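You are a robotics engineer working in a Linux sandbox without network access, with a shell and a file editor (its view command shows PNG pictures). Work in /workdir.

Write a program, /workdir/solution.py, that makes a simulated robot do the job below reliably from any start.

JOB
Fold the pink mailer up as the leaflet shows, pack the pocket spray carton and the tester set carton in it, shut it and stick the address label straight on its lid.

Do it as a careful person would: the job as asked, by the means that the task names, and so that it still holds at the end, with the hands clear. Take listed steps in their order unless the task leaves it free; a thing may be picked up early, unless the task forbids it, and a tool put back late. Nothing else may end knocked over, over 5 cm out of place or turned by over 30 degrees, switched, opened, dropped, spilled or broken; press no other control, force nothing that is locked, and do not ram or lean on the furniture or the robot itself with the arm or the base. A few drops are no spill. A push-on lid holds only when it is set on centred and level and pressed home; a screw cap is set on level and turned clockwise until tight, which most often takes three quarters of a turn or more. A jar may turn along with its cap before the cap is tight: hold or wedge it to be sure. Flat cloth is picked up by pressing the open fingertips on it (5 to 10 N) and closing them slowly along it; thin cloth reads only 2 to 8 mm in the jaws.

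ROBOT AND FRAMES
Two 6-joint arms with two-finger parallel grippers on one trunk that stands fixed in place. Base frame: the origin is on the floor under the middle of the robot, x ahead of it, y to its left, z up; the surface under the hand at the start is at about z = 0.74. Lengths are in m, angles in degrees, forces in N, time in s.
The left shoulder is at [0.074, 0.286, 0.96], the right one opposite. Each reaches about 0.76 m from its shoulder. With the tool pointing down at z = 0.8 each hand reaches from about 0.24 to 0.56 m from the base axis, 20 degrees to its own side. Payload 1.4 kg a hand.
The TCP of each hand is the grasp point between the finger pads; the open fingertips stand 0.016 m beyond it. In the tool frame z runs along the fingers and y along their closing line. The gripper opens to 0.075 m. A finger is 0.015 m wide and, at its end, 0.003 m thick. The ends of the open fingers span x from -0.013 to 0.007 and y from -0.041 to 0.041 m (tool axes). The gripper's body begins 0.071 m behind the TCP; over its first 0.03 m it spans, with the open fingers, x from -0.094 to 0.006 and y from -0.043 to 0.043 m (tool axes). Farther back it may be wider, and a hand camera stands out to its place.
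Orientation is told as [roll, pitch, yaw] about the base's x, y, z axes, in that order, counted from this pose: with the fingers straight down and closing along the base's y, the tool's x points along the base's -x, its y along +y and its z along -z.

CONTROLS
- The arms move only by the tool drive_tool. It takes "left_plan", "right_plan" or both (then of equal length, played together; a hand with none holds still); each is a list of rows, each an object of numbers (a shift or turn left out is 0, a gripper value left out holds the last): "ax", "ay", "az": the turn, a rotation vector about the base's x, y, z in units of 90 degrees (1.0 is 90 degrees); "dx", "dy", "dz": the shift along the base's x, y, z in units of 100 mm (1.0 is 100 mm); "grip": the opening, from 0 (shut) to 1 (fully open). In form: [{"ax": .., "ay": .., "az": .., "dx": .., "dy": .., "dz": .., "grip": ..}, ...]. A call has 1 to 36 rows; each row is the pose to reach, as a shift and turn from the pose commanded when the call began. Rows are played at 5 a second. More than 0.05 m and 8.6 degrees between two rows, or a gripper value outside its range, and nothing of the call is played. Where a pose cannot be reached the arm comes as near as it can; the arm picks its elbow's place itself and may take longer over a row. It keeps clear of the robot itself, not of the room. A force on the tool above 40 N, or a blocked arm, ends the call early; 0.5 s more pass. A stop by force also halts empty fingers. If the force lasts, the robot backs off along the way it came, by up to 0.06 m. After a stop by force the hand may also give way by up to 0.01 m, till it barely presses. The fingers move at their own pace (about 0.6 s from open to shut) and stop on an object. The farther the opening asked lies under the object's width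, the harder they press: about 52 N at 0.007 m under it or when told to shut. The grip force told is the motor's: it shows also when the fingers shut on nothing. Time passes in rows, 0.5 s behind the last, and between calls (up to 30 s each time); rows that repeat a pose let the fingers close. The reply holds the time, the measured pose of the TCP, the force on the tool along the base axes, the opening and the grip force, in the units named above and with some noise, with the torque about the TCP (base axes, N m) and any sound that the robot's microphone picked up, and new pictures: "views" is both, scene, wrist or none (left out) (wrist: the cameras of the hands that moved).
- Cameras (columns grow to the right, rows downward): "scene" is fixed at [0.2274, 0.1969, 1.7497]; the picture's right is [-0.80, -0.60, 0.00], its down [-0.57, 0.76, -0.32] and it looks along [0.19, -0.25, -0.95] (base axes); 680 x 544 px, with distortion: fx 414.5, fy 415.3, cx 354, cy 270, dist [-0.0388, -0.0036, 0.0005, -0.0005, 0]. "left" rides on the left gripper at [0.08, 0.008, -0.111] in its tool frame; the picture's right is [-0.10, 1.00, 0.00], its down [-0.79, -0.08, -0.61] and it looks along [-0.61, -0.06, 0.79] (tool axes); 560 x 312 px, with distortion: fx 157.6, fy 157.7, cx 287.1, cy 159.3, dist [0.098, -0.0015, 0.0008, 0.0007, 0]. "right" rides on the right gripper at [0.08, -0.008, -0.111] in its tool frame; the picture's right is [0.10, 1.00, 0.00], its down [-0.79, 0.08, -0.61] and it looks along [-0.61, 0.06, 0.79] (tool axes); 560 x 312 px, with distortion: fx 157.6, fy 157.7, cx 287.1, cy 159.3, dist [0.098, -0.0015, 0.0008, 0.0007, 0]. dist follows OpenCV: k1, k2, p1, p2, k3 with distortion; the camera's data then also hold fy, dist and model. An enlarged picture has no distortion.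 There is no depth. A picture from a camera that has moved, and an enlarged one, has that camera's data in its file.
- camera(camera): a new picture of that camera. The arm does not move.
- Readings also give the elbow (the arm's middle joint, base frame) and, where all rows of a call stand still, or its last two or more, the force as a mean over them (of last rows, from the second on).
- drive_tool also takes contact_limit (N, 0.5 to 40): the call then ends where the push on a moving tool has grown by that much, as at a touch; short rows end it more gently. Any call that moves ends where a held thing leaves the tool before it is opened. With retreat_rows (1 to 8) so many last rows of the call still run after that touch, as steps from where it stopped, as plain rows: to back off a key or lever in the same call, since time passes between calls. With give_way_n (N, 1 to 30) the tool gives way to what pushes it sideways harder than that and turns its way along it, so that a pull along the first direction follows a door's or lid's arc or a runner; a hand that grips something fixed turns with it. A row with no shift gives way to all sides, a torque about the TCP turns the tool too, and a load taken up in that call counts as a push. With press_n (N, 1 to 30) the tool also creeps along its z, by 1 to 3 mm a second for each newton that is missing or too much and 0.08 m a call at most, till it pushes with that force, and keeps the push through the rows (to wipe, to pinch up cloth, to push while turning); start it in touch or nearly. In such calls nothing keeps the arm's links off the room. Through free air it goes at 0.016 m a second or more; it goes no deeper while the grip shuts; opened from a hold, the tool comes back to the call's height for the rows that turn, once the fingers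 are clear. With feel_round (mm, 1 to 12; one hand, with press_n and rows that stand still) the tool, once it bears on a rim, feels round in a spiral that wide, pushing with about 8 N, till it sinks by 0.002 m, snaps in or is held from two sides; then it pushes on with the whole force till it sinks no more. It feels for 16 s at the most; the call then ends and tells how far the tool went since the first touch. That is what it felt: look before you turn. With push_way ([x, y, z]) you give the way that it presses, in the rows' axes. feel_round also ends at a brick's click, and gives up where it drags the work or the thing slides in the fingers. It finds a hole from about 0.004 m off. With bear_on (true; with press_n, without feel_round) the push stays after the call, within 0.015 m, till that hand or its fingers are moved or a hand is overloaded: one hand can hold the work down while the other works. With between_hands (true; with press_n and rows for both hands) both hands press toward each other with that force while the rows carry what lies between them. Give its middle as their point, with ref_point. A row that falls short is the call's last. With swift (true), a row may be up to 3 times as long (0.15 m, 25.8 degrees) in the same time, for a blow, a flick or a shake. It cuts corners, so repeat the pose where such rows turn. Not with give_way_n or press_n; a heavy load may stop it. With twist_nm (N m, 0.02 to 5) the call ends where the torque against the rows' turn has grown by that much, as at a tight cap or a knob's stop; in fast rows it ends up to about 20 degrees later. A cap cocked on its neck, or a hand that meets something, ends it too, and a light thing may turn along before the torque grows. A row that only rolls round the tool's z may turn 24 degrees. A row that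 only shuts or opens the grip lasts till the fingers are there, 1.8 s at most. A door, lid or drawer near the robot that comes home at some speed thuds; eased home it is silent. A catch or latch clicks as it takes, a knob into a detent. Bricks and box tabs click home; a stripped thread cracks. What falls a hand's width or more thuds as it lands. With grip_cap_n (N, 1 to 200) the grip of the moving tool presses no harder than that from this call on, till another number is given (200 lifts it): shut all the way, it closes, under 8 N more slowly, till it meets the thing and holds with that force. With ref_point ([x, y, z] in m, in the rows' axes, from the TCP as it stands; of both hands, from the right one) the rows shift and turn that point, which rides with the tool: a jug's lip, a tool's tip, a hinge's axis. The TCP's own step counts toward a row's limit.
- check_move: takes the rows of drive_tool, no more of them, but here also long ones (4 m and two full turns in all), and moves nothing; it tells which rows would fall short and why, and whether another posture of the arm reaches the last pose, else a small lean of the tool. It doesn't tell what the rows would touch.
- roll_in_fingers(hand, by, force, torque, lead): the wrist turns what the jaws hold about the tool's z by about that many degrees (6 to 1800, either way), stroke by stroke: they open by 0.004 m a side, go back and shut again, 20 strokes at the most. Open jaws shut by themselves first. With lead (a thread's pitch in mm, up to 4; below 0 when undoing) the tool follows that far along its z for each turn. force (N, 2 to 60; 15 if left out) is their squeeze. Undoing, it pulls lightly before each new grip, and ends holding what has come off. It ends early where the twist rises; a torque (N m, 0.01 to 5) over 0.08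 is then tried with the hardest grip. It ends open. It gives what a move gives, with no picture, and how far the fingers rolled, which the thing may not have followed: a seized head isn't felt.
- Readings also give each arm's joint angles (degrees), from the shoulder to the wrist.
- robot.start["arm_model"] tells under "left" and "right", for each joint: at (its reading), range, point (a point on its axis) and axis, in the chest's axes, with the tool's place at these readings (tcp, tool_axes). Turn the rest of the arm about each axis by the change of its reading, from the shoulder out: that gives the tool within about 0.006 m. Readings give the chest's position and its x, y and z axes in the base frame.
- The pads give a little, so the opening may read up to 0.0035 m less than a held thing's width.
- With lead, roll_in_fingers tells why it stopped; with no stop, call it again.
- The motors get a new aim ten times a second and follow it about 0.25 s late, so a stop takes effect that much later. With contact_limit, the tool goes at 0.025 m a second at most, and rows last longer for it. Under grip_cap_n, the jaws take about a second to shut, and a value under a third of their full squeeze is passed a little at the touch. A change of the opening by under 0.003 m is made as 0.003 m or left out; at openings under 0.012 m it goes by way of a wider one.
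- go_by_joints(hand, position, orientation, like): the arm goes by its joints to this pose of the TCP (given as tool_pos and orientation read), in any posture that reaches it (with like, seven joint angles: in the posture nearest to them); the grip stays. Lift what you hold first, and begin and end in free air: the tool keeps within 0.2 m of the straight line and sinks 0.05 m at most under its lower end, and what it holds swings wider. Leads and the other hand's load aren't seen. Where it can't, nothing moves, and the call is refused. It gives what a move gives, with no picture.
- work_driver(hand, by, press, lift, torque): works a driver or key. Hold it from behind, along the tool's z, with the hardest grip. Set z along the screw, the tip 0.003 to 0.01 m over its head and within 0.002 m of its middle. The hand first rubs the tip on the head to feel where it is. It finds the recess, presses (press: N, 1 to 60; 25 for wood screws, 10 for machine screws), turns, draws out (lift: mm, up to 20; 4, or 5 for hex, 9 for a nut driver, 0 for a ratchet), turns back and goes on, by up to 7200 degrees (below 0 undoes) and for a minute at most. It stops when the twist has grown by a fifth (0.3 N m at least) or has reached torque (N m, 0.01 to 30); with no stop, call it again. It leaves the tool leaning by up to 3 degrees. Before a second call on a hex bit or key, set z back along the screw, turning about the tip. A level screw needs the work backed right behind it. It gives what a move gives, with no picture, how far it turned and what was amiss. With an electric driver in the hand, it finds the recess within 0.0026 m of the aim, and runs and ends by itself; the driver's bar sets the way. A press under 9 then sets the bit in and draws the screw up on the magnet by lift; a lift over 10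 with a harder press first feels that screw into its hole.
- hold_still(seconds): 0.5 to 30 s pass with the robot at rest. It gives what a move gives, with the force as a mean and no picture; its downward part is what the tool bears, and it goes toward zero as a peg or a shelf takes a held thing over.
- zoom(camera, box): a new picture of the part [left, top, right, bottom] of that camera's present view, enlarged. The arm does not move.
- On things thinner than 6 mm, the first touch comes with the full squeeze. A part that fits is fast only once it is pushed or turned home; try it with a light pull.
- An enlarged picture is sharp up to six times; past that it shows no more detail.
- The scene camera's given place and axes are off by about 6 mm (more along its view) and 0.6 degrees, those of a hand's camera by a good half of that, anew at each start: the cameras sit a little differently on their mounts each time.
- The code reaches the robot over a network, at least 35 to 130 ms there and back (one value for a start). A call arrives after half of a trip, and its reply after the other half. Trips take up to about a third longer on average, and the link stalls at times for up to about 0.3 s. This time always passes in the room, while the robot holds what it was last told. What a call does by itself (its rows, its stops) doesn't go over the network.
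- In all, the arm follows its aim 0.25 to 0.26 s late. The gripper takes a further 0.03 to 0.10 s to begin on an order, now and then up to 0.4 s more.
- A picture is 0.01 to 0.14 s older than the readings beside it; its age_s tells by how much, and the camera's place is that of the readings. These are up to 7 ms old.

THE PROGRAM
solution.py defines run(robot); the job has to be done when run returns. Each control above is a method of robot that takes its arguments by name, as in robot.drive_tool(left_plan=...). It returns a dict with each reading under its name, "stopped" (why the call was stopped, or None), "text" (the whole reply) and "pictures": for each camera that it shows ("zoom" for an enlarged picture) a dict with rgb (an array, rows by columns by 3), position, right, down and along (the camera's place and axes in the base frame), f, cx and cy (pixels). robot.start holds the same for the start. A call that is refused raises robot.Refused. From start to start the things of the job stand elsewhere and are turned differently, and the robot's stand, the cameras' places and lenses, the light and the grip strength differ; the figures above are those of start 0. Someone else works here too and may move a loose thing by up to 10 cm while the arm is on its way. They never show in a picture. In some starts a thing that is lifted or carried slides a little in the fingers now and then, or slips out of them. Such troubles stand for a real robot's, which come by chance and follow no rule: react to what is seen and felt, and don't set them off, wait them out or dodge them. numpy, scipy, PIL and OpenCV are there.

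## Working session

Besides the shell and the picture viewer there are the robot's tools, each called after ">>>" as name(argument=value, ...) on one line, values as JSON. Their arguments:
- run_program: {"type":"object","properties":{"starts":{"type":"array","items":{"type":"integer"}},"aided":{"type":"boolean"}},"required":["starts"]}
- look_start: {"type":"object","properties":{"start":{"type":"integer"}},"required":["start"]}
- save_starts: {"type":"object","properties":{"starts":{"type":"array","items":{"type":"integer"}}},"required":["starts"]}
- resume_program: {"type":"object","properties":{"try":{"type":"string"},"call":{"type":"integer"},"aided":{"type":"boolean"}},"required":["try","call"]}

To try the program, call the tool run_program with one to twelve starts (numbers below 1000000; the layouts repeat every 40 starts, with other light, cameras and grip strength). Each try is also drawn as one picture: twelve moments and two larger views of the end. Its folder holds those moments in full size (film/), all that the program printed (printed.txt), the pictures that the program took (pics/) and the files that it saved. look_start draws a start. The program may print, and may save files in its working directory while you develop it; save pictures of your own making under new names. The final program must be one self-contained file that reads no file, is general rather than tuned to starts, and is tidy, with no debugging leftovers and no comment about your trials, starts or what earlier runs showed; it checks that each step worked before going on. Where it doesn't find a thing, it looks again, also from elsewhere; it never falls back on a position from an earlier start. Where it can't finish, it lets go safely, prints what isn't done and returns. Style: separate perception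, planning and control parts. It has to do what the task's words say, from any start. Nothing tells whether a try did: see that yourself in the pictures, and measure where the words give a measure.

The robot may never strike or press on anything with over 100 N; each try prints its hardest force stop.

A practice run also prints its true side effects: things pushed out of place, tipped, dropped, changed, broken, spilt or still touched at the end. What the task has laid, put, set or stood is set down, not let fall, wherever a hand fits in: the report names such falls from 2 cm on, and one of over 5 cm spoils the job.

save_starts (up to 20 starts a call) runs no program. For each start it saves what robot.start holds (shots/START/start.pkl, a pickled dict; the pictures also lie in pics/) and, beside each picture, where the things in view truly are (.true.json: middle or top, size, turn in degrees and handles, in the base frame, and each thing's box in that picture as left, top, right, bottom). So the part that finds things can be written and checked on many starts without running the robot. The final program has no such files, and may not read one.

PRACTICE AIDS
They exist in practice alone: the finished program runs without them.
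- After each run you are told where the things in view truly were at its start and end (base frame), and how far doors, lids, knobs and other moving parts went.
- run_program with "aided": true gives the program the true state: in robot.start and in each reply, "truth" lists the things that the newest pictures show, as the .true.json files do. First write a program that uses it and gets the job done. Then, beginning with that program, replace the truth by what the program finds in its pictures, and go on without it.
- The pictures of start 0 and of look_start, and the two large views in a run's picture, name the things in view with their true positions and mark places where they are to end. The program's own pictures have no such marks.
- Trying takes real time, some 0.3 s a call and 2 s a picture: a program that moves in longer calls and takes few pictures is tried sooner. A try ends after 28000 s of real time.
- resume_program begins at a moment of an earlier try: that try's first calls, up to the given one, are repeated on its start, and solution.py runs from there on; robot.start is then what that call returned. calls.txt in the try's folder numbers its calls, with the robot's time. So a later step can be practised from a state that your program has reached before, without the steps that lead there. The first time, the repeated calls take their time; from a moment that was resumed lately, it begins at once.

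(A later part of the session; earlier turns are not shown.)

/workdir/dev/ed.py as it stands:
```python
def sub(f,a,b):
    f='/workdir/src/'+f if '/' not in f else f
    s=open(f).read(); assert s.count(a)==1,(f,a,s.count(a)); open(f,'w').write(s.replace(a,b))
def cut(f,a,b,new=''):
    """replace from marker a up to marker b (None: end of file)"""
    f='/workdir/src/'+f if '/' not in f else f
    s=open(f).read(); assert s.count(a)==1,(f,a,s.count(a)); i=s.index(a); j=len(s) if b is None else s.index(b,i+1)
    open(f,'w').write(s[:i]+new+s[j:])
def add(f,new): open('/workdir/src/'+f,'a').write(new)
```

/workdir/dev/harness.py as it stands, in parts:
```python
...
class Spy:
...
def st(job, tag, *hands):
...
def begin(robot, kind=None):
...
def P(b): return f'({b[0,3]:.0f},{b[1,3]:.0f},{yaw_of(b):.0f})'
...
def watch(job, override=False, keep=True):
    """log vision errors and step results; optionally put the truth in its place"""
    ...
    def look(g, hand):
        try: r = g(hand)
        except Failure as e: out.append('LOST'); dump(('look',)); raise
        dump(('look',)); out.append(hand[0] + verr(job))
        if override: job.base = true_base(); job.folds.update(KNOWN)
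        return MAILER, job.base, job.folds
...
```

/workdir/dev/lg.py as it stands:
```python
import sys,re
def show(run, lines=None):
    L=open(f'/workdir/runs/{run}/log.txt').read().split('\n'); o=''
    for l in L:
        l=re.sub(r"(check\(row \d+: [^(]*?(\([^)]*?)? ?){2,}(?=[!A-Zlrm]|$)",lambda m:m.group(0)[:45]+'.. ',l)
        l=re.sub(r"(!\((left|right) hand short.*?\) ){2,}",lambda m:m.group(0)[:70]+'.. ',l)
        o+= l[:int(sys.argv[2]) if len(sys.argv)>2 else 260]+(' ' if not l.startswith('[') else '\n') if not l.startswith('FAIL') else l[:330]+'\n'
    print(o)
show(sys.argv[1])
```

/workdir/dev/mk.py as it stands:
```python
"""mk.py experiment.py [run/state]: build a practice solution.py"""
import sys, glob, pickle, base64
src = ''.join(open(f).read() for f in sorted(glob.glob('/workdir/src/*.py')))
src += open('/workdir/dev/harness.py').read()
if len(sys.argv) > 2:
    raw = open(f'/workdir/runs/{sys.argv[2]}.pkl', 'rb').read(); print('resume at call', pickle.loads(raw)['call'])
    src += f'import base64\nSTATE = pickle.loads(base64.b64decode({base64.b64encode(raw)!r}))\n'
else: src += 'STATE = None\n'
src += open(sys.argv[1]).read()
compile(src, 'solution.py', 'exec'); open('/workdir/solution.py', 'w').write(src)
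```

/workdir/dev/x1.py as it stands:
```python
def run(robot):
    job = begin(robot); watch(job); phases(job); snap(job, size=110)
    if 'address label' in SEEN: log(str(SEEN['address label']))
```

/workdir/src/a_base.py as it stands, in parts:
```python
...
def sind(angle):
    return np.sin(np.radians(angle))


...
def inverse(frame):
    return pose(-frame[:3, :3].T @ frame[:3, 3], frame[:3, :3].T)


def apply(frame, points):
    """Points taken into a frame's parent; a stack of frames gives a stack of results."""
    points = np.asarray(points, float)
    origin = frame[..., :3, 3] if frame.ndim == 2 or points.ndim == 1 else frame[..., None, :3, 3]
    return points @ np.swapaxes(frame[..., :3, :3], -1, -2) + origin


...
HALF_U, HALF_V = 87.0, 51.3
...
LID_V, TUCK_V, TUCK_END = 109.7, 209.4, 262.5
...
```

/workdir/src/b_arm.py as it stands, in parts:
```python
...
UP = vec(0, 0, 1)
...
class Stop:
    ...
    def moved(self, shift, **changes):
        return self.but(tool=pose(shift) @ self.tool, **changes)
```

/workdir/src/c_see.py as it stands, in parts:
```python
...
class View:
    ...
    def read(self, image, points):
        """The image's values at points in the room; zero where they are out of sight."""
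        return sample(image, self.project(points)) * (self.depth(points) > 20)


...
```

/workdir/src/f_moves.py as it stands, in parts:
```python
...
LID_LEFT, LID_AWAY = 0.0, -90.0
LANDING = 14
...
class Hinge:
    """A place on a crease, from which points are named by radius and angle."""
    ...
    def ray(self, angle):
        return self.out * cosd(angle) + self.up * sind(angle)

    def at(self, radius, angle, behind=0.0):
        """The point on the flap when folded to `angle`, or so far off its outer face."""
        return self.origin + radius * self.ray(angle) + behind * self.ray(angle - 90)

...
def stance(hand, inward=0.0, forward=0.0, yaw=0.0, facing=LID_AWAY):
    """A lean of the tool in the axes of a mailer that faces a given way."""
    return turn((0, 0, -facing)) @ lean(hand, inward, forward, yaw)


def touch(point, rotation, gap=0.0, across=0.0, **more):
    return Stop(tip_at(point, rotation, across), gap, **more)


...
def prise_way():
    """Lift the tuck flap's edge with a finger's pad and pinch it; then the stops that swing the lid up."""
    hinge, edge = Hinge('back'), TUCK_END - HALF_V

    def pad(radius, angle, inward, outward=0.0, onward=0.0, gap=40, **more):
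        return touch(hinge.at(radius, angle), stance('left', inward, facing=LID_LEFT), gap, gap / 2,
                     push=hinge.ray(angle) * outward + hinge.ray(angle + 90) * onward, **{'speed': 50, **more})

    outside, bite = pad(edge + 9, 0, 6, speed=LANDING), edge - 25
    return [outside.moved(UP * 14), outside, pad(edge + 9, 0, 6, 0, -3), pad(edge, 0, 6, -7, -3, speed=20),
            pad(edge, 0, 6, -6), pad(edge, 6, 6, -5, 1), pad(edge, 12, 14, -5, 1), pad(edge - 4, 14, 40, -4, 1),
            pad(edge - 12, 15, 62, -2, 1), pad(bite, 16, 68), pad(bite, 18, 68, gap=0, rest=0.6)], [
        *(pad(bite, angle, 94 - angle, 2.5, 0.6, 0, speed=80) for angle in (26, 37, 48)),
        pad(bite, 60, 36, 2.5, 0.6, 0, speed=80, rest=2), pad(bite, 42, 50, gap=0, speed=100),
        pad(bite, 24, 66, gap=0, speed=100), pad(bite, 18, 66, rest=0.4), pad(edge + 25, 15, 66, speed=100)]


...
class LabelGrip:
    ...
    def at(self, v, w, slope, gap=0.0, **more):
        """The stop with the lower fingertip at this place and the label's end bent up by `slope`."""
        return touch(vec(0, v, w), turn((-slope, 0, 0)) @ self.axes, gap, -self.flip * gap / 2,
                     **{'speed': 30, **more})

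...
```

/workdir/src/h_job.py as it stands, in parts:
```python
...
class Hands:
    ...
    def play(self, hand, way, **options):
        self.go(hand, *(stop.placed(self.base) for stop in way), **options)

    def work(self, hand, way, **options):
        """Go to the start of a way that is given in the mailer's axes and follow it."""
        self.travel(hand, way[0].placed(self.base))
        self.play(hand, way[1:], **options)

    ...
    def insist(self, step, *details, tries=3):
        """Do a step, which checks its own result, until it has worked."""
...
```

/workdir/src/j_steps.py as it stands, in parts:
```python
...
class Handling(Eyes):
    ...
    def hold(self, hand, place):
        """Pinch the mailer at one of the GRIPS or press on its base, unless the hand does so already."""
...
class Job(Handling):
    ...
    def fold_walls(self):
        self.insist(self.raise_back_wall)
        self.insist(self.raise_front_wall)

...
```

```bash
cd /workdir; cat > dev/x2.py <<'E'
def run(robot):
    job = begin(robot); watch(job); OPT['stop'] = True
    job.hold('right', 'base'); job.look('left')
    hinge, edge = Hinge('back'), TUCK_END - HALF_V
    def pad(radius, angle, inward, outward=0.0, onward=0.0, gap=40, **more):
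        return touch(hinge.at(radius, angle), stance('left', inward, facing=LID_LEFT), gap, gap / 2,
                     push=hinge.ray(angle) * outward + hinge.ray(angle + 90) * onward, **{'speed': 50, **more})
    def height():
        job.rig.robot.camera(camera='left'); b, l, t = (KNOWN.get(k, 0) for k in ('back', 'lid', 'tuck'))
        return 58.5 * sind(b) + 99.7 * sind(b + l) + 53 * sind(b + l + t)
    V = dict(base=(6, -3, -7, -5, [(6, 6), (10, 14), (10, 40)], 50),
             soft=(6, -3, -5, -3, [(6, 6), (10, 14), (10, 40)], 50),
             hard=(6, -3, -10, -9, [(6, 6), (10, 14), (10, 40)], 50),
             early=(6, -3, -7, -5, [(2, 6), (2.5, 30), (6, 45), (10, 50)], 50),
             lean0=(0, -3, -7, -5, [(6, 0), (10, 0), (10, 40)], 50),
             lean12=(12, -3, -7, -5, [(6, 12), (10, 20), (10, 40)], 50),
             down8=(6, -8, -10, -5, [(6, 6), (10, 14), (10, 40)], 50),
             minus=(-5, -3, -7, -5, [(6, -8), (10, -8), (10, 40)], 50))
    for name, (l0, down, f0, f1, lifts, speed) in V.items():
        o = pad(edge + 9, 0, l0, speed=LANDING)
        job.work('left', [o.moved(UP * 14), o, pad(edge + 9, 0, l0, 0, down), pad(edge, 0, l0, f0, down, speed=20), pad(edge, 0, l0, f1 - 1)])
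        line = name
        for a, l in lifts:
            job.play('left', [pad(edge, a, l, f1, 1, speed=speed)])
            tip = apply(inverse(job.base), job.rig['left'].tip); line += f' ({tip[1]:.0f},{tip[2]:.0f})h{height():.1f}'
        job.play('left', [pad(edge + 20, lifts[-1][0], 30), pad(edge + 20, 6, 6)])
        print(line, f'rest {height():.1f}')
    st(job, 'end', 'left')
E
python dev/mk.py dev/x2.py 115_start4/s3
```

```text
resume at call 100
```

>>> resume_program(try="115_start4", call=100, aided=true)

```text
start 4: the program ran to its end; ended at 316 s after 106 calls; force stops 0; side effects: order box is still touched; picture: runs/120_start4/film.png
truly, at the start (base frame, m): pink mailer middle [0.289, 0.006, 0.741], turned -83.0 degrees; pocket spray carton middle [0.242, 0.289, 0.749], turned -132.0 degrees; pink mailer inside top [0.293, 0.006, 0.742], turned -83.0 degrees; tester set carton middle [0.52, 0.275, 0.748], turned 1.0 degrees; address label middle [0.23, -0.312, 0.815], turned -67.0 degrees; pink mailer right outer wall middle [0.303, -0.11, 0.741], turned to -0.0 degrees (shut 90.0, open 0.0); pink mailer right wall top middle [0.307, -0.142, 0.741], turned to -0.0 degrees (shut 90.0, open 0.0); pink mailer left inner wall middle [0.266, 0.184, 0.741], turned to 0.0 degrees (shut 90.0, open 0.0); pink mailer right inner wall middle [0.311, -0.173, 0.741], turned to -0.0 degrees (shut 90.0, open 0.0); pink mailer right back ear middle [0.38, -0.09, 0.741], turned to 0.0 degrees (shut 90.0, open 0.0); pink mailer left wall top middle [0.27, 0.153, 0.741], turned to -0.0 degrees (shut 90.0, open 0.0); pink mailer right front ear middle [0.224, -0.11, 0.741], turned to -0.0 degrees (shut 90.0, open 0.0); pink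 mailer left back ear middle [0.354, 0.121, 0.741], turned to 0.0 degrees (shut 90.0, open 0.0); pink mailer left outer wall middle [0.274, 0.121, 0.741], turned to -0.0 degrees (shut 90.0, open 0.0); pink mailer back wall middle [0.369, 0.016, 0.741], turned to -0.0 degrees (shut 90.0, open 0.0); pink mailer left lid wing middle [0.436, 0.124, 0.741], turned to 0.0 degrees (shut 90.0, open 0.0)
truly, at the end (base frame, m): pink mailer middle [0.363, -0.016, 0.741], turned 7.0 degrees; pocket spray carton middle [0.242, 0.289, 0.749], turned -132.0 degrees; pink mailer inside top [0.363, -0.012, 0.742], turned 7.0 degrees; tester set carton middle [0.52, 0.275, 0.748], turned 1.0 degrees; address label middle [0.23, -0.312, 0.815], turned -67.0 degrees; pink mailer front wall middle [0.373, -0.096, 0.742], turned to 0.7 degrees (shut 90.0, open 0.0); pink mailer tuck flap middle [0.336, 0.218, 0.741], turned to 0.1 degrees (shut 90.0, open 0.0); pink mailer left front ear middle [0.267, -0.107, 0.742], turned to 0.6 degrees (shut 90.0, open 0.0); pink mailer right front ear middle [0.478, -0.082, 0.742], turned to 0.5 degrees (shut 90.0, open 0.0); pink mailer lid middle [0.345, 0.142, 0.741], turned to -0.2 degrees (shut 90.0, open 0.0); pink mailer back wall middle [0.354, 0.064, 0.741], turned to 0.1 degrees (shut 90.0, open 0.0); pink mailer left outer wall middle [0.248, -0.03, 0.742], turned to 0.6 degrees (shut 90.0, open 0.0); pink mailer right outer wall middle [0.479, -0.003, 0.741], turned to 0.1 degrees (shut 90.0, open 0.0); pink mailer right lid wing middle [0.443, 0.154, 0.741], turned to 0.4 degrees (shut 90.0, open 0.0); pink mailer left wall top middle [0.216, -0.033, 0.742], turned to 0.1 degrees (shut 90.0, open 0.0); pink mailer left lid wing middle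 [0.247, 0.132, 0.741], turned to 0.3 degrees (shut 90.0, open 0.0)
truly, parts that move: pink mailer right outer wall turns from 90 (shut) to 0 (open) degrees: -0 at the start, -0 to 0.1 on the way, 0.1 at the end; pink mailer right wall top turns from 90 (shut) to 0 (open) degrees: -0 at the start, -0 to 1 on the way, 0.6 at the end; pink mailer left inner wall turns from 90 (shut) to 0 (open) degrees: 0 at the start, 0 to 0 on the way, 0 at the end; pink mailer right inner wall turns from 90 (shut) to 0 (open) degrees: -0 at the start, -0 to -0 on the way, -0 at the end; pink mailer right back ear turns from 90 (shut) to 0 (open) degrees: 0 at the start, 0 to 0.5 on the way, 0.5 at the end; pink mailer left wall top turns from 90 (shut) to 0 (open) degrees: -0 at the start, -0 to 0.1 on the way, 0.1 at the end; pink mailer right front ear turns from 90 (shut) to 0 (open) degrees: -0 at the start, -0 to 0.6 on the way, 0.5 at the end; pink mailer left back ear turns from 90 (shut) to 0 (open) degrees: 0 at the start, 0 to 0.3 on the way, 0.3 at the end
base (214,28)h0.2 (214,47)h0.2 (224,61)h0.2 rest 0.2
soft (241,22)h23.6 (238,41)h39.3 (232,57)h0.7 rest 0.7
hard (236,23)h25.3 (233,43)h42.3 (232,57)h49.8 rest 0.6
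early (237,10)h11.1 (238,23)h16.7 (236,43)h33.9 (235,58)h47.2 rest 2.5
lean0 (236,22)h24.1 (234,36)h38.3 (229,60)h0.9 rest 0.9
lean12 (236,26)h24.1 (223,47)h0.9 (226,59)h0.9 rest 0.9
down8 (235,23)h25.0 (233,43)h42.4 (234,56)h47.8 rest 0.9
minus (214,18)h-0.1 (212,33)h-0.1 (228,61)h-0.1 rest -0.1
end: l[0 261 29] lag[0 1 -2] F[0 0 -1] g40 box[3 -5 0]y0
```

```bash
cd /workdir; cat > dev/x2.py <<'E'
def run(robot):
    job = begin(robot); watch(job); OPT['stop'] = True
    job.hold('right', 'base')
    hinge, edge = Hinge('back'), TUCK_END - HALF_V
    def pad(radius, angle, inward, outward=0.0, onward=0.0, gap=40, **more):
        return touch(hinge.at(radius, angle), stance('left', inward, facing=LID_LEFT), gap, gap / 2,
                     push=hinge.ray(angle) * outward + hinge.ray(angle + 90) * onward, **{'speed': 50, **more})
    def height():
        job.rig.robot.camera(camera='left'); b, l, t = (KNOWN.get(k, 0) for k in ('back', 'lid', 'tuck'))
        return 58.5 * sind(b) + 99.7 * sind(b + l) + 53 * sind(b + l + t)
    V = dict(base=(6, -3, -7, -5, [(6, 6), (10, 14), (10, 40)], 50),
             down8=(6, -8, -11, -5, [(6, 6), (10, 14), (10, 40)], 50),
             early8=(6, -8, -11, -5, [(2, 6), (2.5, 30), (10, 50)], 50),
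             early8h=(6, -8, -12, -7, [(2, 6), (2.5, 30), (10, 50)], 50),
             early3h=(4, -4, -10, -7, [(1.5, 4), (2, 35), (10, 50)], 50))
    res = {k: '' for k in V}
    for rep in range(4):
      for name, (l0, down, f0, f1, lifts, speed) in V.items():
        job.look('left')
        o = pad(edge + 9, 0, l0, speed=LANDING)
        job.work('left', [o.moved(UP * 14), o, pad(edge + 9, 0, l0, 0, down), pad(edge, 0, l0, f0, down, speed=20), pad(edge, 0, l0, f1 - 1)])
        r = 'ok'
        for k, (a, l) in enumerate(lifts):
            job.play('left', [pad(edge, a, l, f1, 1, speed=speed)])
            if height() < 3: r = f'x{k}'; break
        job.play('left', [pad(edge + 20, lifts[-1][0], 30), pad(edge + 20, 6, 6)])
        res[name] += f' {r}({height():.1f})'
    for k in res: print(k, res[k])
    st(job, 'end', 'left'); print(P(job.base))
E
python dev/mk.py dev/x2.py 115_start4/s3
```

```text
resume at call 100
```

>>> resume_program(try="115_start4", call=100, aided=true)

```text
start 4: the program ran to its end; ended at 519 s after 308 calls; force stops 0; side effects: order box is still touched; picture: runs/121_start4/film.png
truly, at the start (base frame, m): pink mailer middle [0.289, 0.006, 0.741], turned -83.0 degrees; pocket spray carton middle [0.242, 0.289, 0.749], turned -132.0 degrees; pink mailer inside top [0.293, 0.006, 0.742], turned -83.0 degrees; tester set carton middle [0.52, 0.275, 0.748], turned 1.0 degrees; address label middle [0.23, -0.312, 0.815], turned -67.0 degrees; pink mailer right outer wall middle [0.303, -0.11, 0.741], turned to -0.0 degrees (shut 90.0, open 0.0); pink mailer right wall top middle [0.307, -0.142, 0.741], turned to -0.0 degrees (shut 90.0, open 0.0); pink mailer left inner wall middle [0.266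, 0.184, 0.741], turned to 0.0 degrees (shut 90.0, open 0.0); pink mailer right inner wall middle [0.311, -0.173, 0.741], turned to -0.0 degrees (shut 90.0, open 0.0); pink mailer right back ear middle [0.38, -0.09, 0.741], turned to 0.0 degrees (shut 90.0, open 0.0); pink mailer left wall top middle [0.27, 0.153, 0.741], turned to -0.0 degrees (shut 90.0, open 0.0); pink mailer right front ear middle [0.224, -0.11, 0.741], turned to -0.0 degrees (shut 90.0, open 0.0); pink mailer left back ear middle [0.354, 0.121, 0.741], turned to 0.0 degrees (shut 90.0, open 0.0); pink mailer left outer wall middle [0.274, 0.121, 0.741], turned to -0.0 degrees (shut 90.0, open 0.0); pink mailer back wall middle [0.369, 0.016, 0.741], turned to -0.0 degrees (shut 90.0, open 0.0); pink mailer left lid wing middle [0.436, 0.124, 0.741], turned to 0.0 degrees (shut 90.0, open 0.0)
truly, at the end (base frame, m): pink mailer middle [0.363, -0.018, 0.741], turned 6.0 degrees; pocket spray carton middle [0.242, 0.289, 0.749], turned -132.0 degrees; pink mailer inside top [0.363, -0.014, 0.742], turned 6.0 degrees; tester set carton middle [0.52, 0.275, 0.748], turned 1.0 degrees; address label middle [0.23, -0.312, 0.815], turned -67.0 degrees; pink mailer front wall middle [0.372, -0.098, 0.742], turned to 0.6 degrees (shut 90.0, open 0.0); pink mailer tuck flap middle [0.337, 0.216, 0.743], turned to 0.9 degrees (shut 90.0, open 0.0); pink mailer right front ear middle [0.478, -0.084, 0.742], turned to 0.4 degrees (shut 90.0, open 0.0); pink mailer left front ear middle [0.266, -0.108, 0.742], turned to 0.3 degrees (shut 90.0, open 0.0); pink mailer lid middle [0.345, 0.141, 0.742], turned to 0.6 degrees (shut 90.0, open 0.0); pink mailer back wall middle [0.354, 0.062, 0.741], turned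 to -0.0 degrees (shut 90.0, open 0.0); pink mailer right outer wall middle [0.479, -0.005, 0.741], turned to 0.3 degrees (shut 90.0, open 0.0); pink mailer left outer wall middle [0.248, -0.031, 0.741], turned to 0.1 degrees (shut 90.0, open 0.0); pink mailer right lid wing middle [0.443, 0.152, 0.742], turned to 0.5 degrees (shut 90.0, open 0.0); pink mailer left lid wing middle [0.247, 0.13, 0.742], turned to 0.5 degrees (shut 90.0, open 0.0); pink mailer right wall top middle [0.511, -0.001, 0.742], turned to 0.5 degrees (shut 90.0, open 0.0)
truly, parts that move: pink mailer right outer wall turns from 90 (shut) to 0 (open) degrees: -0 at the start, -0 to 0.4 on the way, 0.3 at the end; pink mailer right wall top turns from 90 (shut) to 0 (open) degrees: -0 at the start, -0 to 1 on the way, 0.5 at the end; pink mailer left inner wall turns from 90 (shut) to 0 (open) degrees: 0 at the start, 0 to 0 on the way, 0 at the end; pink mailer right inner wall turns from 90 (shut) to 0 (open) degrees: -0 at the start, -0 to -0 on the way, -0 at the end; pink mailer right back ear turns from 90 (shut) to 0 (open) degrees: 0 at the start, 0 to 0.5 on the way, 0.5 at the end; pink mailer left wall top turns from 90 (shut) to 0 (open) degrees: -0 at the start, -0.1 to -0 on the way, -0.1 at the end; pink mailer right front ear turns from 90 (shut) to 0 (open) degrees: -0 at the start, -0 to 0.6 on the way, 0.4 at the end; pink mailer left back ear turns from 90 (shut) to 0 (open) degrees: 0 at the start, 0 to 0.4 on the way, 0.3 at the end
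base  x0(0.3) ok(2.4) x2(2.2) ok(2.3)
down8  ok(2.2) ok(0.9) ok(2.4) ok(0.9)
early8  ok(2.5) ok(2.5) ok(0.9) ok(2.5)
early8h  ok(2.4) ok(2.2) ok(2.4) ok(2.5)
early3h  ok(0.8) ok(0.8) ok(2.5) ok(2.4)
end: l[1 263 29] lag[-1 -2 -2] F[0 -1 -2] g40 box[2 0 0]y-1 
(370,-22,6)
```

```bash
cd /workdir; python - <<'E'
exec(open('/workdir/dev/ed.py').read())
sub('f_moves.py', """    return [outside.moved(UP * 14), outside, pad(edge + 9, 0, 6, 0, -3), pad(edge, 0, 6, -7, -3, speed=20),
            pad(edge, 0, 6, -6), pad(edge, 6, 6, -5, 1), pad(edge, 12, 14, -5, 1), pad(edge - 4, 14, 40, -4, 1),
            pad(edge - 12, 15, 62, -2, 1), pad(bite, 16, 68), pad(bite, 18, 68, gap=0, rest=0.6)], [""",
"""    return [outside.moved(UP * 14), outside, pad(edge + 9, 0, 6, 0, -7), pad(edge, 0, 6, -11, -7, speed=20),
            pad(edge, 0, 6, -7), pad(edge, 2, 6, -6, 1), pad(edge, 2.5, 30, -6, 1), pad(edge, 10, 50, -5, 1),
            pad(edge - 12, 15, 62, -2, 1), pad(bite, 16, 68), pad(bite, 18, 68, gap=0, rest=0.6)], [""")
sub('j_steps.py', "self.insist(self.raise_back_wall)", "self.insist(self.raise_back_wall, tries=5)")
E
python dev/mk.py dev/x1.py
```

```text
(no output)
```

>>> run_program(starts=[0,1,2,4,11,13], aided=true)

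```text
start 0: the program ran to its end; ended at 1178 s after 569 calls; force stops 0; side effects: none; picture: runs/122_start0/film.png
truly, at the start (base frame, m): pink mailer middle [0.38, -0.168, 0.741], turned 91.0 degrees; pocket spray carton middle [0.27, 0.19, 0.749], turned -132.0 degrees; pink mailer inside top [0.376, -0.168, 0.742], turned 91.0 degrees; tester set carton middle [0.451, 0.222, 0.748], turned 76.0 degrees; address label middle [0.459, -0.388, 0.815], turned -117.0 degrees; pink mailer back wall middle [0.299, -0.169, 0.741], turned to -0.0 degrees (shut 90.0, open 0.0); pink mailer left back ear middle [0.302, -0.275, 0.741], turned to 0.0 degrees (shut 90.0, open 0.0); pink mailer left outer wall middle [0.381, -0.284, 0.741], turned to -0.0 degrees (shut 90.0, open 0.0); pink mailer lid middle [0.22, -0.17, 0.741], turned to -0.0 degrees (shut 90.0, open 0.0); pink mailer left wall top middle [0.382, -0.316, 0.741], turned to -0.0 degrees (shut 90.0, open 0.0); pink mailer right inner wall middle [0.378, 0.012, 0.741], turned to -0.0 degrees (shut 90.0, open 0.0); pink mailer left lid wing middle [0.221, -0.268, 0.741], turned to 0.0 degrees (shut 90.0, open 0.0); pink mailer right back ear middle [0.3, -0.062, 0.741], turned to 0.0 degrees (shut 90.0, open 0.0); pink mailer right wall top middle [0.378, -0.019, 0.741], turned to -0.0 degrees (shut 90.0, open 0.0); pink mailer right lid wing middle [0.218, -0.071, 0.741], turned to 0.0 degrees (shut 90.0, open 0.0); pink mailer front wall middle [0.46, -0.167, 0.741], turned to 0.0 degrees (shut 90.0, open 0.0)
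truly, at the end (base frame, m): pink mailer middle [0.404, -0.028, 0.741], turned -90.0 degrees; address label middle [0.4, -0.048, 0.799], turned -90.0 degrees; label feeder middle [0.497, -0.407, 0.777], turned -117.0 degrees; pink mailer right wall top middle [0.404, -0.113, 0.8], turned to 93.6 degrees (shut 90.0, open 0.0); pink mailer right front ear middle [0.375, -0.113, 0.769], turned to 89.4 degrees (shut 90.0, open 0.0); pink mailer right outer wall middle [0.404, -0.115, 0.771], turned to 89.5 degrees (shut 90.0, open 0.0)
truly, parts that move: pink mailer back wall turns from 90 (shut) to 0 (open) degrees: -0 at the start, -0.1 to 137.8 on the way, 91 at the end; pink mailer left back ear turns from 90 (shut) to 0 (open) degrees: 0 at the start, -3.8 to 145.9 on the way, 89.5 at the end; pink mailer left outer wall turns from 90 (shut) to 0 (open) degrees: -0 at the start, -0 to 90.2 on the way, 89.5 at the end; pink mailer lid turns from 90 (shut) to 0 (open) degrees: -0 at the start, -1.8 to 91.5 on the way, 91.5 at the end; pink mailer left wall top turns from 90 (shut) to 0 (open) degrees: -0 at the start, -0 to 93 on the way, 92.3 at the end; pink mailer right inner wall turns from 90 (shut) to 0 (open) degrees: -0 at the start, -0 to 109.7 on the way, 85.7 at the end; pink mailer left lid wing turns from 90 (shut) to 0 (open) degrees: 0 at the start, -0.1 to 172 on the way, 102.2 at the end; pink mailer right back ear turns from 90 (shut) to 0 (open) degrees: 0 at the start, -3.8 to 148.8 on the way, 89.5 at the end
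FAIL lay_out_blank: a hand was stopped on its way la<-4,1,1> sp<1,-2,0> te<-1,3,0> la<-4,1,1> !!STOP@39(stopped in row 36 (left hand): the arm was blocked (hand on something ) 
FAIL raise_back_wall: the back wall does not stand r<-3,0,0> l<-1,0,-0> CLEAR@144(the fingers missed the card) m<0,-1,-0 B-0/0> 
END t=1177 i+86 sp(-1,-2,1)z11 te(-5,-8,1)z29 la(20,-4,-0)z59

start 1: the program ran to its end; ended at 657 s after 288 calls; force stops 0; side effects: none; picture: runs/122_start1/film.png
truly, at the start (base frame, m): pink mailer middle [0.49, -0.077, 0.741], turned -66.0 degrees; pocket spray carton middle [0.435, 0.255, 0.749], turned 137.0 degrees; pink mailer inside top [0.493, -0.076, 0.742], turned -66.0 degrees; tester set carton middle [0.613, 0.194, 0.748], turned -76.0 degrees; address label middle [0.49, -0.405, 0.815], turned -56.0 degrees; pink mailer front wall middle [0.417, -0.11, 0.741], turned to 0.0 degrees (shut 90.0, open 0.0); pink mailer right front ear middle [0.462, -0.207, 0.741], turned to -0.0 degrees (shut 90.0, open 0.0); pink mailer left front ear middle [0.374, -0.013, 0.741], turned to -0.0 degrees (shut 90.0, open 0.0); pink mailer right outer wall middle [0.538, -0.183, 0.741], turned to -0.0 degrees (shut 90.0, open 0.0); pink mailer right wall top middle [0.551, -0.213, 0.741], turned to -0.0 degrees (shut 90.0, open 0.0); pink mailer right inner wall middle [0.564, -0.241, 0.741], turned to -0.0 degrees (shut 90.0, open 0.0); label feeder middle [0.526, -0.381, 0.777], turned -56.0 degrees; pink mailer left outer wall middle [0.442, 0.029, 0.741], turned to -0.0 degrees (shut 90.0, open 0.0); pink mailer right back ear middle [0.606, -0.142, 0.741], turned to 0.0 degrees (shut 90.0, open 0.0); pink mailer back wall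 middle [0.563, -0.044, 0.741], turned to -0.0 degrees (shut 90.0, open 0.0); pink mailer left wall top middle [0.429, 0.058, 0.741], turned to -0.0 degrees (shut 90.0, open 0.0)
truly, at the end (base frame, m): pink mailer middle [0.32, -0.052, 0.79], turned -61.0 degrees; pocket spray carton middle [0.454, 0.283, 0.749], turned -180.0 degrees; pink mailer inside top [0.322, -0.051, 0.786], turned -61.0 degrees; tester set carton middle [0.613, 0.194, 0.748], turned -76.0 degrees; address label middle [0.49, -0.405, 0.815], turned -56.0 degrees; label feeder middle [0.526, -0.381, 0.777], turned -56.0 degrees; pink mailer right inner wall middle [0.409, -0.208, 0.79], turned to -0.0 degrees (shut 90.0, open 0.0); pink mailer right wall top middle [0.393, -0.181, 0.79], turned to 0.0 degrees (shut 90.0, open 0.0); pink mailer right outer wall middle [0.377, -0.154, 0.79], turned to 0.7 degrees (shut 90.0, open 0.0); pink mailer right front ear middle [0.379, -0.121, 0.831], turned to 76.4 degrees (shut 90.0, open 0.0); pink mailer right back ear middle [0.41, -0.123, 0.741], turned to 0.3 degrees (shut 90.0, open 0.0); pink mailer front wall middle [0.328, -0.047, 0.851], turned to 83.3 degrees (shut 90.0, open 0.0)
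truly, parts that move: pink mailer front wall turns from 90 (shut) to 0 (open) degrees: 0 at the start, 0 to 140.6 on the way, 83.3 at the end; pink mailer right front ear turns from 90 (shut) to 0 (open) degrees: -0 at the start, -9.2 to 130.2 on the way, 76.4 at the end; pink mailer left front ear turns from 90 (shut) to 0 (open) degrees: -0 at the start, -9.2 to 1.1 on the way, -0.8 at the end; pink mailer right outer wall turns from 90 (shut) to 0 (open) degrees: -0 at the start, -0 to 0.8 on the way, 0.7 at the end; pink mailer right wall top turns from 90 (shut) to 0 (open) degrees: -0 at the start, -0 to -0 on the way, 0 at the end; pink mailer right inner wall turns from 90 (shut) to 0 (open) degrees: -0 at the start, -0 to -0 on the way, -0 at the end; pink mailer left outer wall turns from 90 (shut) to 0 (open) degrees: -0 at the start, -0.5 to 1.5 on the way, 0.5 at the end; pink mailer right back ear turns from 90 (shut) to 0 (open) degrees: 0 at the start, -5.1 to 0.7 on the way, 0.3 at the end
FAIL fold_ears r: the fingers missed the card r<2,1,1> m<0,-1,0 fe+80/76> l<-2,-5,0> B=71 fe+=76
FAIL fold_ears r: the mailer is not where it was CLEAR@233(the fingers missed the card) LOST 
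FAIL fold_ears r: the mailer is not where it was CLEAR@250(the mailer is not where it was) LOST 
FAIL fold_ears r: the mailer is not where it was CLEAR@265(the mailer is not where it was) LOST 
GAVE UP in step 7: the mailer is not where it was
END t=657 B71 be+0 be-1 F83 fe+76 fe--1 i+-0 i--0 L0 o+1 o-0 t+0 t--0 T1 sp(-228,280,-119)z9 te(-73,376,-15)z8 la(391,-22,5)z75

start 2: the program ran to its end; ended at 1261 s after 549 calls; force stops 0; side effects: none; picture: runs/122_start2/film.png
truly, at the start (base frame, m): pink mailer middle [0.455, -0.029, 0.741], turned -131.0 degrees; pocket spray carton middle [0.349, 0.158, 0.749], turned 20.0 degrees; pink mailer inside top [0.458, -0.031, 0.742], turned -131.0 degrees; tester set carton middle [0.463, 0.245, 0.748], turned -15.0 degrees; address label middle [0.382, -0.293, 0.815], turned -103.0 degrees; pink mailer front wall middle [0.394, 0.024, 0.741], turned to 0.0 degrees (shut 90.0, open 0.0); pink mailer left front ear middle [0.464, 0.104, 0.741], turned to -0.0 degrees (shut 90.0, open 0.0); pink mailer right front ear middle [0.325, -0.058, 0.741], turned to -0.0 degrees (shut 90.0, open 0.0); pink mailer right inner wall middle [0.337, -0.165, 0.741], turned to -0.0 degrees (shut 90.0, open 0.0); pink mailer right wall top middle [0.358, -0.141, 0.741], turned to -0.0 degrees (shut 90.0, open 0.0); pink mailer right outer wall middle [0.378, -0.117, 0.741], turned to -0.0 degrees (shut 90.0, open 0.0); pink mailer left outer wall middle [0.531, 0.06, 0.741], turned to -0.0 degrees (shut 90.0, open 0.0); pink mailer left wall top middle [0.551, 0.084, 0.741], turned to -0.0 degrees (shut 90.0, open 0.0); pink mailer right back ear middle [0.445, -0.161, 0.741], turned to 0.0 degrees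 (shut 90.0, open 0.0); pink mailer left inner wall middle [0.572, 0.108, 0.741], turned to -0.0 degrees (shut 90.0, open 0.0); label feeder middle [0.424, -0.303, 0.777], turned -103.0 degrees
truly, at the end (base frame, m): pink mailer middle [0.383, -0.009, 0.741], turned -91.0 degrees; address label middle [0.385, -0.028, 0.799], turned -91.0 degrees; label feeder middle [0.424, -0.303, 0.777], turned -103.0 degrees; pink mailer right wall top middle [0.381, -0.093, 0.8], turned to 92.4 degrees (shut 90.0, open 0.0)
truly, parts that move: pink mailer front wall turns from 90 (shut) to 0 (open) degrees: 0 at the start, 0 to 141.2 on the way, 89.4 at the end; pink mailer left front ear turns from 90 (shut) to 0 (open) degrees: -0 at the start, -10.5 to 141.3 on the way, 89.4 at the end; pink mailer right front ear turns from 90 (shut) to 0 (open) degrees: -0 at the start, -10.5 to 139.8 on the way, 89.4 at the end; pink mailer right inner wall turns from 90 (shut) to 0 (open) degrees: -0 at the start, -0 to 110.9 on the way, 86.9 at the end; pink mailer right wall top turns from 90 (shut) to 0 (open) degrees: -0 at the start, -0.3 to 93.4 on the way, 92.4 at the end; pink mailer right outer wall turns from 90 (shut) to 0 (open) degrees: -0 at the start, -0.1 to 90 on the way, 89.5 at the end; pink mailer left outer wall turns from 90 (shut) to 0 (open) degrees: -0 at the start, -0 to 90.4 on the way, 89.5 at the end; pink mailer left wall top turns from 90 (shut) to 0 (open) degrees: -0 at the start, -0 to 91.3 on the way, 85.1 at the end
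END t=1260 i-94 t-85 sp(-6,-1,2)z11 te(-4,-6,-179)z29 la(19,2,-0)z59

start 4: the program ran to its end; ended at 1078 s after 521 calls; force stops 0; side effects: none; picture: runs/122_start4/film.png
truly, at the start (base frame, m): pink mailer middle [0.289, 0.006, 0.741], turned -83.0 degrees; pocket spray carton middle [0.242, 0.289, 0.749], turned -132.0 degrees; pink mailer inside top [0.293, 0.006, 0.742], turned -83.0 degrees; tester set carton middle [0.52, 0.275, 0.748], turned 1.0 degrees; address label middle [0.23, -0.312, 0.815], turned -67.0 degrees; pink mailer right outer wall middle [0.303, -0.11, 0.741], turned to -0.0 degrees (shut 90.0, open 0.0); pink mailer right wall top middle [0.307, -0.142, 0.741], turned to -0.0 degrees (shut 90.0, open 0.0); pink mailer left inner wall middle [0.266, 0.184, 0.741], turned to 0.0 degrees (shut 90.0, open 0.0); pink mailer right inner wall middle [0.311, -0.173, 0.741], turned to -0.0 degrees (shut 90.0, open 0.0); pink mailer right back ear middle [0.38, -0.09, 0.741], turned to 0.0 degrees (shut 90.0, open 0.0); pink mailer left wall top middle [0.27, 0.153, 0.741], turned to -0.0 degrees (shut 90.0, open 0.0); pink mailer right front ear middle [0.224, -0.11, 0.741], turned to -0.0 degrees (shut 90.0, open 0.0); pink mailer left back ear middle [0.354, 0.121, 0.741], turned to 0.0 degrees (shut 90.0, open 0.0); pink mailer left outer wall middle [0.274, 0.121, 0.741], turned to -0.0 degrees (shut 90.0, open 0.0); pink mailer back wall middle [0.369, 0.016, 0.741], turned to -0.0 degrees (shut 90.0, open 0.0); pink mailer left lid wing middle [0.436, 0.124, 0.741], turned to 0.0 degrees (shut 90.0, open 0.0)
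truly, at the end (base frame, m): pink mailer middle [0.381, -0.006, 0.741], turned -81.0 degrees; address label middle [0.384, -0.024, 0.799], turned -81.0 degrees; label feeder middle [0.27, -0.295, 0.777], turned -67.0 degrees; pink mailer right wall top middle [0.394, -0.089, 0.8], turned to 83.2 degrees (shut 90.0, open 0.0); pink mailer right front ear middle [0.365, -0.094, 0.769], turned to 89.4 degrees (shut 90.0, open 0.0)
truly, parts that move: pink mailer right outer wall turns from 90 (shut) to 0 (open) degrees: -0 at the start, -0.2 to 89.9 on the way, 89.6 at the end; pink mailer right wall top turns from 90 (shut) to 0 (open) degrees: -0 at the start, -0 to 83.4 on the way, 83.2 at the end; pink mailer left inner wall turns from 90 (shut) to 0 (open) degrees: 0 at the start, -0.1 to 108.8 on the way, 93.4 at the end; pink mailer right inner wall turns from 90 (shut) to 0 (open) degrees: -0 at the start, -0.1 to 110.3 on the way, 96 at the end; pink mailer right back ear turns from 90 (shut) to 0 (open) degrees: 0 at the start, -5.8 to 145.6 on the way, 89.5 at the end; pink mailer left wall top turns from 90 (shut) to 0 (open) degrees: -0 at the start, -0 to 86.7 on the way, 85.9 at the end; pink mailer right front ear turns from 90 (shut) to 0 (open) degrees: -0 at the start, -12.9 to 141.6 on the way, 89.4 at the end; pink mailer left back ear turns from 90 (shut) to 0 (open) degrees: 0 at the start, -5.8 to 140.9 on the way, 89.5 at the end
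END t=1078 i+96 t+83 t-86 sp(-1,0,-178)z11 te(-2,-6,-0)z29 la(18,0,-0)z59

start 11: the program ran to its end; ended at 1101 s after 546 calls; force stops 1, the hardest at 40 N; side effects: order label is still touched; picture: runs/122_start11/film.png
truly, at the start (base frame, m): pink mailer middle [0.407, -0.054, 0.741], turned 8.0 degrees; pocket spray carton middle [0.256, 0.326, 0.749], turned 38.0 degrees; pink mailer inside top [0.406, -0.05, 0.742], turned 8.0 degrees; tester set carton middle [0.409, 0.368, 0.748], turned -105.0 degrees; address label middle [0.333, -0.275, 0.815], turned -90.0 degrees; pink mailer left front ear middle [0.313, -0.148, 0.741], turned to -0.0 degrees (shut 90.0, open 0.0); pink mailer left outer wall middle [0.292, -0.071, 0.741], turned to -0.0 degrees (shut 90.0, open 0.0); pink mailer left wall top middle [0.26, -0.076, 0.741], turned to -0.0 degrees (shut 90.0, open 0.0); label feeder middle [0.376, -0.275, 0.777], turned -90.0 degrees; pink mailer left inner wall middle [0.229, -0.08, 0.741], turned to -0.0 degrees (shut 90.0, open 0.0); pink mailer front wall middle [0.419, -0.133, 0.741], turned to -0.0 degrees (shut 90.0, open 0.0); pink mailer left back ear middle [0.29, 0.009, 0.741], turned to 0.0 degrees (shut 90.0, open 0.0); pink mailer left lid wing middle [0.286, 0.09, 0.741], turned to 0.0 degrees (shut 90.0, open 0.0); pink mailer tuck flap middle [0.373, 0.179, 0.741], turned to -0.0 degrees (shut 90.0, open 0.0); pink mailer lid middle [0.384, 0.104, 0.741], turned to -0.0 degrees (shut 90.0, open 0.0); pink mailer back wall middle [0.395, 0.026, 0.741], turned to -0.0 degrees (shut 90.0, open 0.0)
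truly, at the end (base frame, m): pink mailer middle [0.396, 0.024, 0.741], turned -89.0 degrees; address label middle [0.321, -0.446, 0.936], turned 141.0 degrees; label feeder middle [0.376, -0.275, 0.777], turned -90.0 degrees; pink mailer left wall top middle [0.394, 0.109, 0.8], turned to 85.1 degrees (shut 90.0, open 0.0); pink mailer left front ear middle [0.365, 0.108, 0.769], turned to 89.4 degrees (shut 90.0, open 0.0)
truly, parts that move: pink mailer left front ear turns from 90 (shut) to 0 (open) degrees: -0 at the start, -11.3 to 141.8 on the way, 89.4 at the end; pink mailer left outer wall turns from 90 (shut) to 0 (open) degrees: -0 at the start, -0 to 89.9 on the way, 89.5 at the end; pink mailer left wall top turns from 90 (shut) to 0 (open) degrees: -0 at the start, -0 to 93.2 on the way, 85.1 at the end; pink mailer left inner wall turns from 90 (shut) to 0 (open) degrees: -0 at the start, -0 to 109 on the way, 94.2 at the end; pink mailer front wall turns from 90 (shut) to 0 (open) degrees: -0 at the start, -0 to 141.6 on the way, 89.3 at the end; pink mailer left back ear turns from 90 (shut) to 0 (open) degrees: 0 at the start, -6.8 to 145.4 on the way, 89.5 at the end; pink mailer left lid wing turns from 90 (shut) to 0 (open) degrees: 0 at the start, 0 to 171.8 on the way, 101.9 at the end; pink mailer tuck flap turns from 90 (shut) to 0 (open) degrees: -0 at the start, -1.5 to 114.9 on the way, 88.1 at the end
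FAIL take_label: a hand was stopped on its way r<2,-3,-0 w-90/102 w+90/99> la<5,-6,0> !!STOP@472(stopped in row 12 (right hand): the force on the tool passed its limit) 
FAIL take_label: the white thing is nowhere to be seen CLEAR@472(a hand was stopped on its way) r<1,-4,-0 w-90/102 w+90/99> 
FAIL take_label: the white thing is nowhere to be seen CLEAR@507(the white thing is nowhere to be seen) r<1,-4,-0 w-90/102 w+90/99> 
GAVE UP in step 21: the white thing is nowhere to be seen
END t=1100 i-94 t-85 sp(-1,0,2)z11 te(-0,-8,180)z29 la(469,-83,-129)z196

start 13: the program ran to its end; ended at 1097 s after 518 calls; force stops 0; side effects: none; picture: runs/122_start13/film.png
truly, at the start (base frame, m): pink mailer middle [0.424, -0.044, 0.741], turned 36.0 degrees; pocket spray carton middle [0.455, 0.36, 0.749], turned 97.0 degrees; pink mailer inside top [0.422, -0.041, 0.742], turned 36.0 degrees; tester set carton middle [0.633, 0.167, 0.748], turned 99.0 degrees; address label middle [0.468, -0.279, 0.815], turned -56.0 degrees; pink mailer left wall top middle [0.304, -0.132, 0.741], turned to -0.0 degrees (shut 90.0, open 0.0); pink mailer left inner wall middle [0.279, -0.15, 0.741], turned to -0.0 degrees (shut 90.0, open 0.0); pink mailer left outer wall middle [0.33, -0.113, 0.741], turned to -0.0 degrees (shut 90.0, open 0.0); pink mailer left front ear middle [0.385, -0.17, 0.741], turned to -0.0 degrees (shut 90.0, open 0.0); pink mailer left back ear middle [0.292, -0.043, 0.741], turned to 0.0 degrees (shut 90.0, open 0.0); pink mailer tuck flap middle [0.285, 0.146, 0.741], turned to -0.0 degrees (shut 90.0, open 0.0); pink mailer lid middle [0.33, 0.085, 0.741], turned to -0.0 degrees (shut 90.0, open 0.0); pink mailer front wall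 middle [0.472, -0.108, 0.741], turned to 0.0 degrees (shut 90.0, open 0.0); pink mailer right lid wing middle [0.409, 0.144, 0.741], turned to 0.0 degrees (shut 90.0, open 0.0); pink mailer left lid wing middle [0.25, 0.027, 0.741], turned to 0.0 degrees (shut 90.0, open 0.0); pink mailer back wall middle [0.376, 0.021, 0.741], turned to -0.0 degrees (shut 90.0, open 0.0)
truly, at the end (base frame, m): pink mailer middle [0.396, -0.026, 0.741], turned -83.0 degrees; address label middle [0.399, -0.048, 0.799], turned -83.0 degrees; label feeder middle [0.504, -0.255, 0.777], turned -56.0 degrees; pink mailer right wall top middle [0.406, -0.11, 0.8], turned to 90.6 degrees (shut 90.0, open 0.0); pink mailer right front ear middle [0.377, -0.113, 0.769], turned to 89.4 degrees (shut 90.0, open 0.0); pink mailer right outer wall middle [0.407, -0.112, 0.771], turned to 89.5 degrees (shut 90.0, open 0.0); pink mailer right inner wall middle [0.406, -0.106, 0.771], turned to 88.7 degrees (shut 90.0, open 0.0); pink mailer right lid wing middle [0.406, -0.101, 0.776], turned to 94.6 degrees (shut 90.0, open 0.0)
truly, parts that move: pink mailer left wall top turns from 90 (shut) to 0 (open) degrees: -0 at the start, -0.3 to 95.2 on the way, 94.4 at the end; pink mailer left inner wall turns from 90 (shut) to 0 (open) degrees: -0 at the start, -0.2 to 111.5 on the way, 84.6 at the end; pink mailer left outer wall turns from 90 (shut) to 0 (open) degrees: -0 at the start, -0 to 90 on the way, 89.6 at the end; pink mailer left front ear turns from 90 (shut) to 0 (open) degrees: -0 at the start, -8.5 to 138.2 on the way, 89.4 at the end; pink mailer left back ear turns from 90 (shut) to 0 (open) degrees: 0 at the start, -5.6 to 151.3 on the way, 89.5 at the end; pink mailer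 tuck flap turns from 90 (shut) to 0 (open) degrees: -0 at the start, -2.6 to 114.9 on the way, 88.1 at the end; pink mailer lid turns from 90 (shut) to 0 (open) degrees: -0 at the start, -2.7 to 91.5 on the way, 91.5 at the end; pink mailer front wall turns from 90 (shut) to 0 (open) degrees: 0 at the start, 0 to 140.3 on the way, 89.4 at the end
FAIL raise_back_wall: the back wall does not stand r<-2,-1,0> l<0,1,-0> CLEAR@101(the fingers missed the card) m<0,0,-0 B-1/0> 
END t=1096 i-85 t-94 sp(-0,-3,2)z11 te(1,-4,180)z29 la(22,0,-0)z59
```

```bash
cd /workdir; python dev/lg.py 122_start1 230 | head -9; python dev/lg.py 122_start11 200 | tail -7; python dev/lg.py 122_start0 200 | sed -n 1,6p
```

```text
calibrate  put_aside spray la<2,-6,-0> sp<-1,-2,-1> te<0,1,0> la<2,-6,-0> sp<6,2,-0> sp<7,-3,0>  lay_out_blank(395,-85,-6)  calibrate  [s3 125]
raise_back_wall r<-2,-2,-0> l<-1,0,0> m<0,-0,-0 B79/80> B=80 [s4 156]
raise_front_wall l<3,-3,-0> r<-1,-2,-0> m<-0,0,0 F88/84> B=76 F=84 [s5 197]
bring l front(405,30,-90) l<2,-2,0> !(left hand short: row 9 (row 9: BOdy; sh) B=74 o-=2 [s6 210]
FAIL fold_ears r: the fingers missed the card r<2,1,1> m<0,-1,0 fe+80/76> l<-2,-5,0> B=71 fe+=76
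FAIL fold_ears r: the mailer is not where it was CLEAR@233(the fingers missed the card) LOST 
FAIL fold_ears r: the mailer is not where it was CLEAR@250(the mailer is not where it was) LOST 
FAIL fold_ears r: the mailer is not where it was CLEAR@265(the mailer is not where it was) LOST 
GAVE UP in step 7: the mailer is not where it was END t=657 B71 be+0 be-1 F83 fe+76 fe--1 i+-0 i--0 L0 o+1 o-0 t+0 t--0 T1 sp(-228,280,-119)z9 te(-73,376,-15)z8 la(391,-22,5)z75 {'name': 'address label', 'centre': [0.49, -0.405, 0.815], 'size': [0.06, 0.08, 0.0], 'yaw': -56.0, 'tilt': 0, 'foot_top_z': [0.815, 0.816]}  
fold_wing r l<1,-1,-0> r<1,-3,-0 w-111/102> m<2,-2,-0 w+100/99> w+=99 [s18 438]
fold_tuck l m<-1,-0,1 T40/46> L=-0 T=46 [s19 444]
shut_lid l l<-0,-2,1> m<-1,-1,0 L90/92 w-90/102 w+90/99> B=91 L=92 T=88 [s20 461]
FAIL take_label: a hand was stopped on its way r<2,-3,-0 w-90/102 w+90/99> la<5,-6,0> !!STOP@472(stopped in row 12 (right hand): the force on the tool passed its limit) 
FAIL take_label: the white thing is nowhere to be seen CLEAR@472(a hand was stopped on its way) r<1,-4,-0 w-90/102 w+90/99> 
FAIL take_label: the white thing is nowhere to be seen CLEAR@507(the white thing is nowhere to be seen) r<1,-4,-0 w-90/102 w+90/99> 
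GAVE UP in step 21: the white thing is nowhere to be seen END t=1100 i-94 t-85 sp(-1,0,2)z11 te(-0,-8,180)z29 la(469,-83,-129)z196 {'name': 'address label', 'centre': [0.321, -0.446, 0.936], 'size': [0.06, 0.08, 0.0], 'yaw': 141.0, 'tilt': 90, 'foot_top_z': [0.887, 0.985]}  
calibrate  FAIL lay_out_blank: a hand was stopped on its way la<-4,1,1> sp<1,-2,0> te<-1,3,0> la<-4,1,1> !!STOP@39(stopped in row 36 (left hand): the arm was blocked (hand on something ) 
put_aside spray CLEAR@39(a hand was stopped on its way) sp<3,-6,1> sp<-3,-7,-1>  lay_out_blank(383,-84,11)  calibrate  [s3 129]
FAIL raise_back_wall: the back wall does not stand r<-3,0,0> l<-1,0,-0> CLEAR@144(the fingers missed the card) m<0,-1,-0 B-0/0> 
raise_back_wall CLEAR@158(the back wall does not stand) r<-2,0,0> l<-1,0,-0> m<0,0,0 B80/80> B=80 [s4 195]
raise_front_wall l<2,-2,-0> r<-2,0,0> m<-0,-0,0 F89/87> B=74 F=87 fe+=-10 fe-=-10 [s5 236]
bring l front(375,30,-82) l<2,-1,0> !(left hand short: row 8 (row 8: BOdy; sh)  [s6 250]
```

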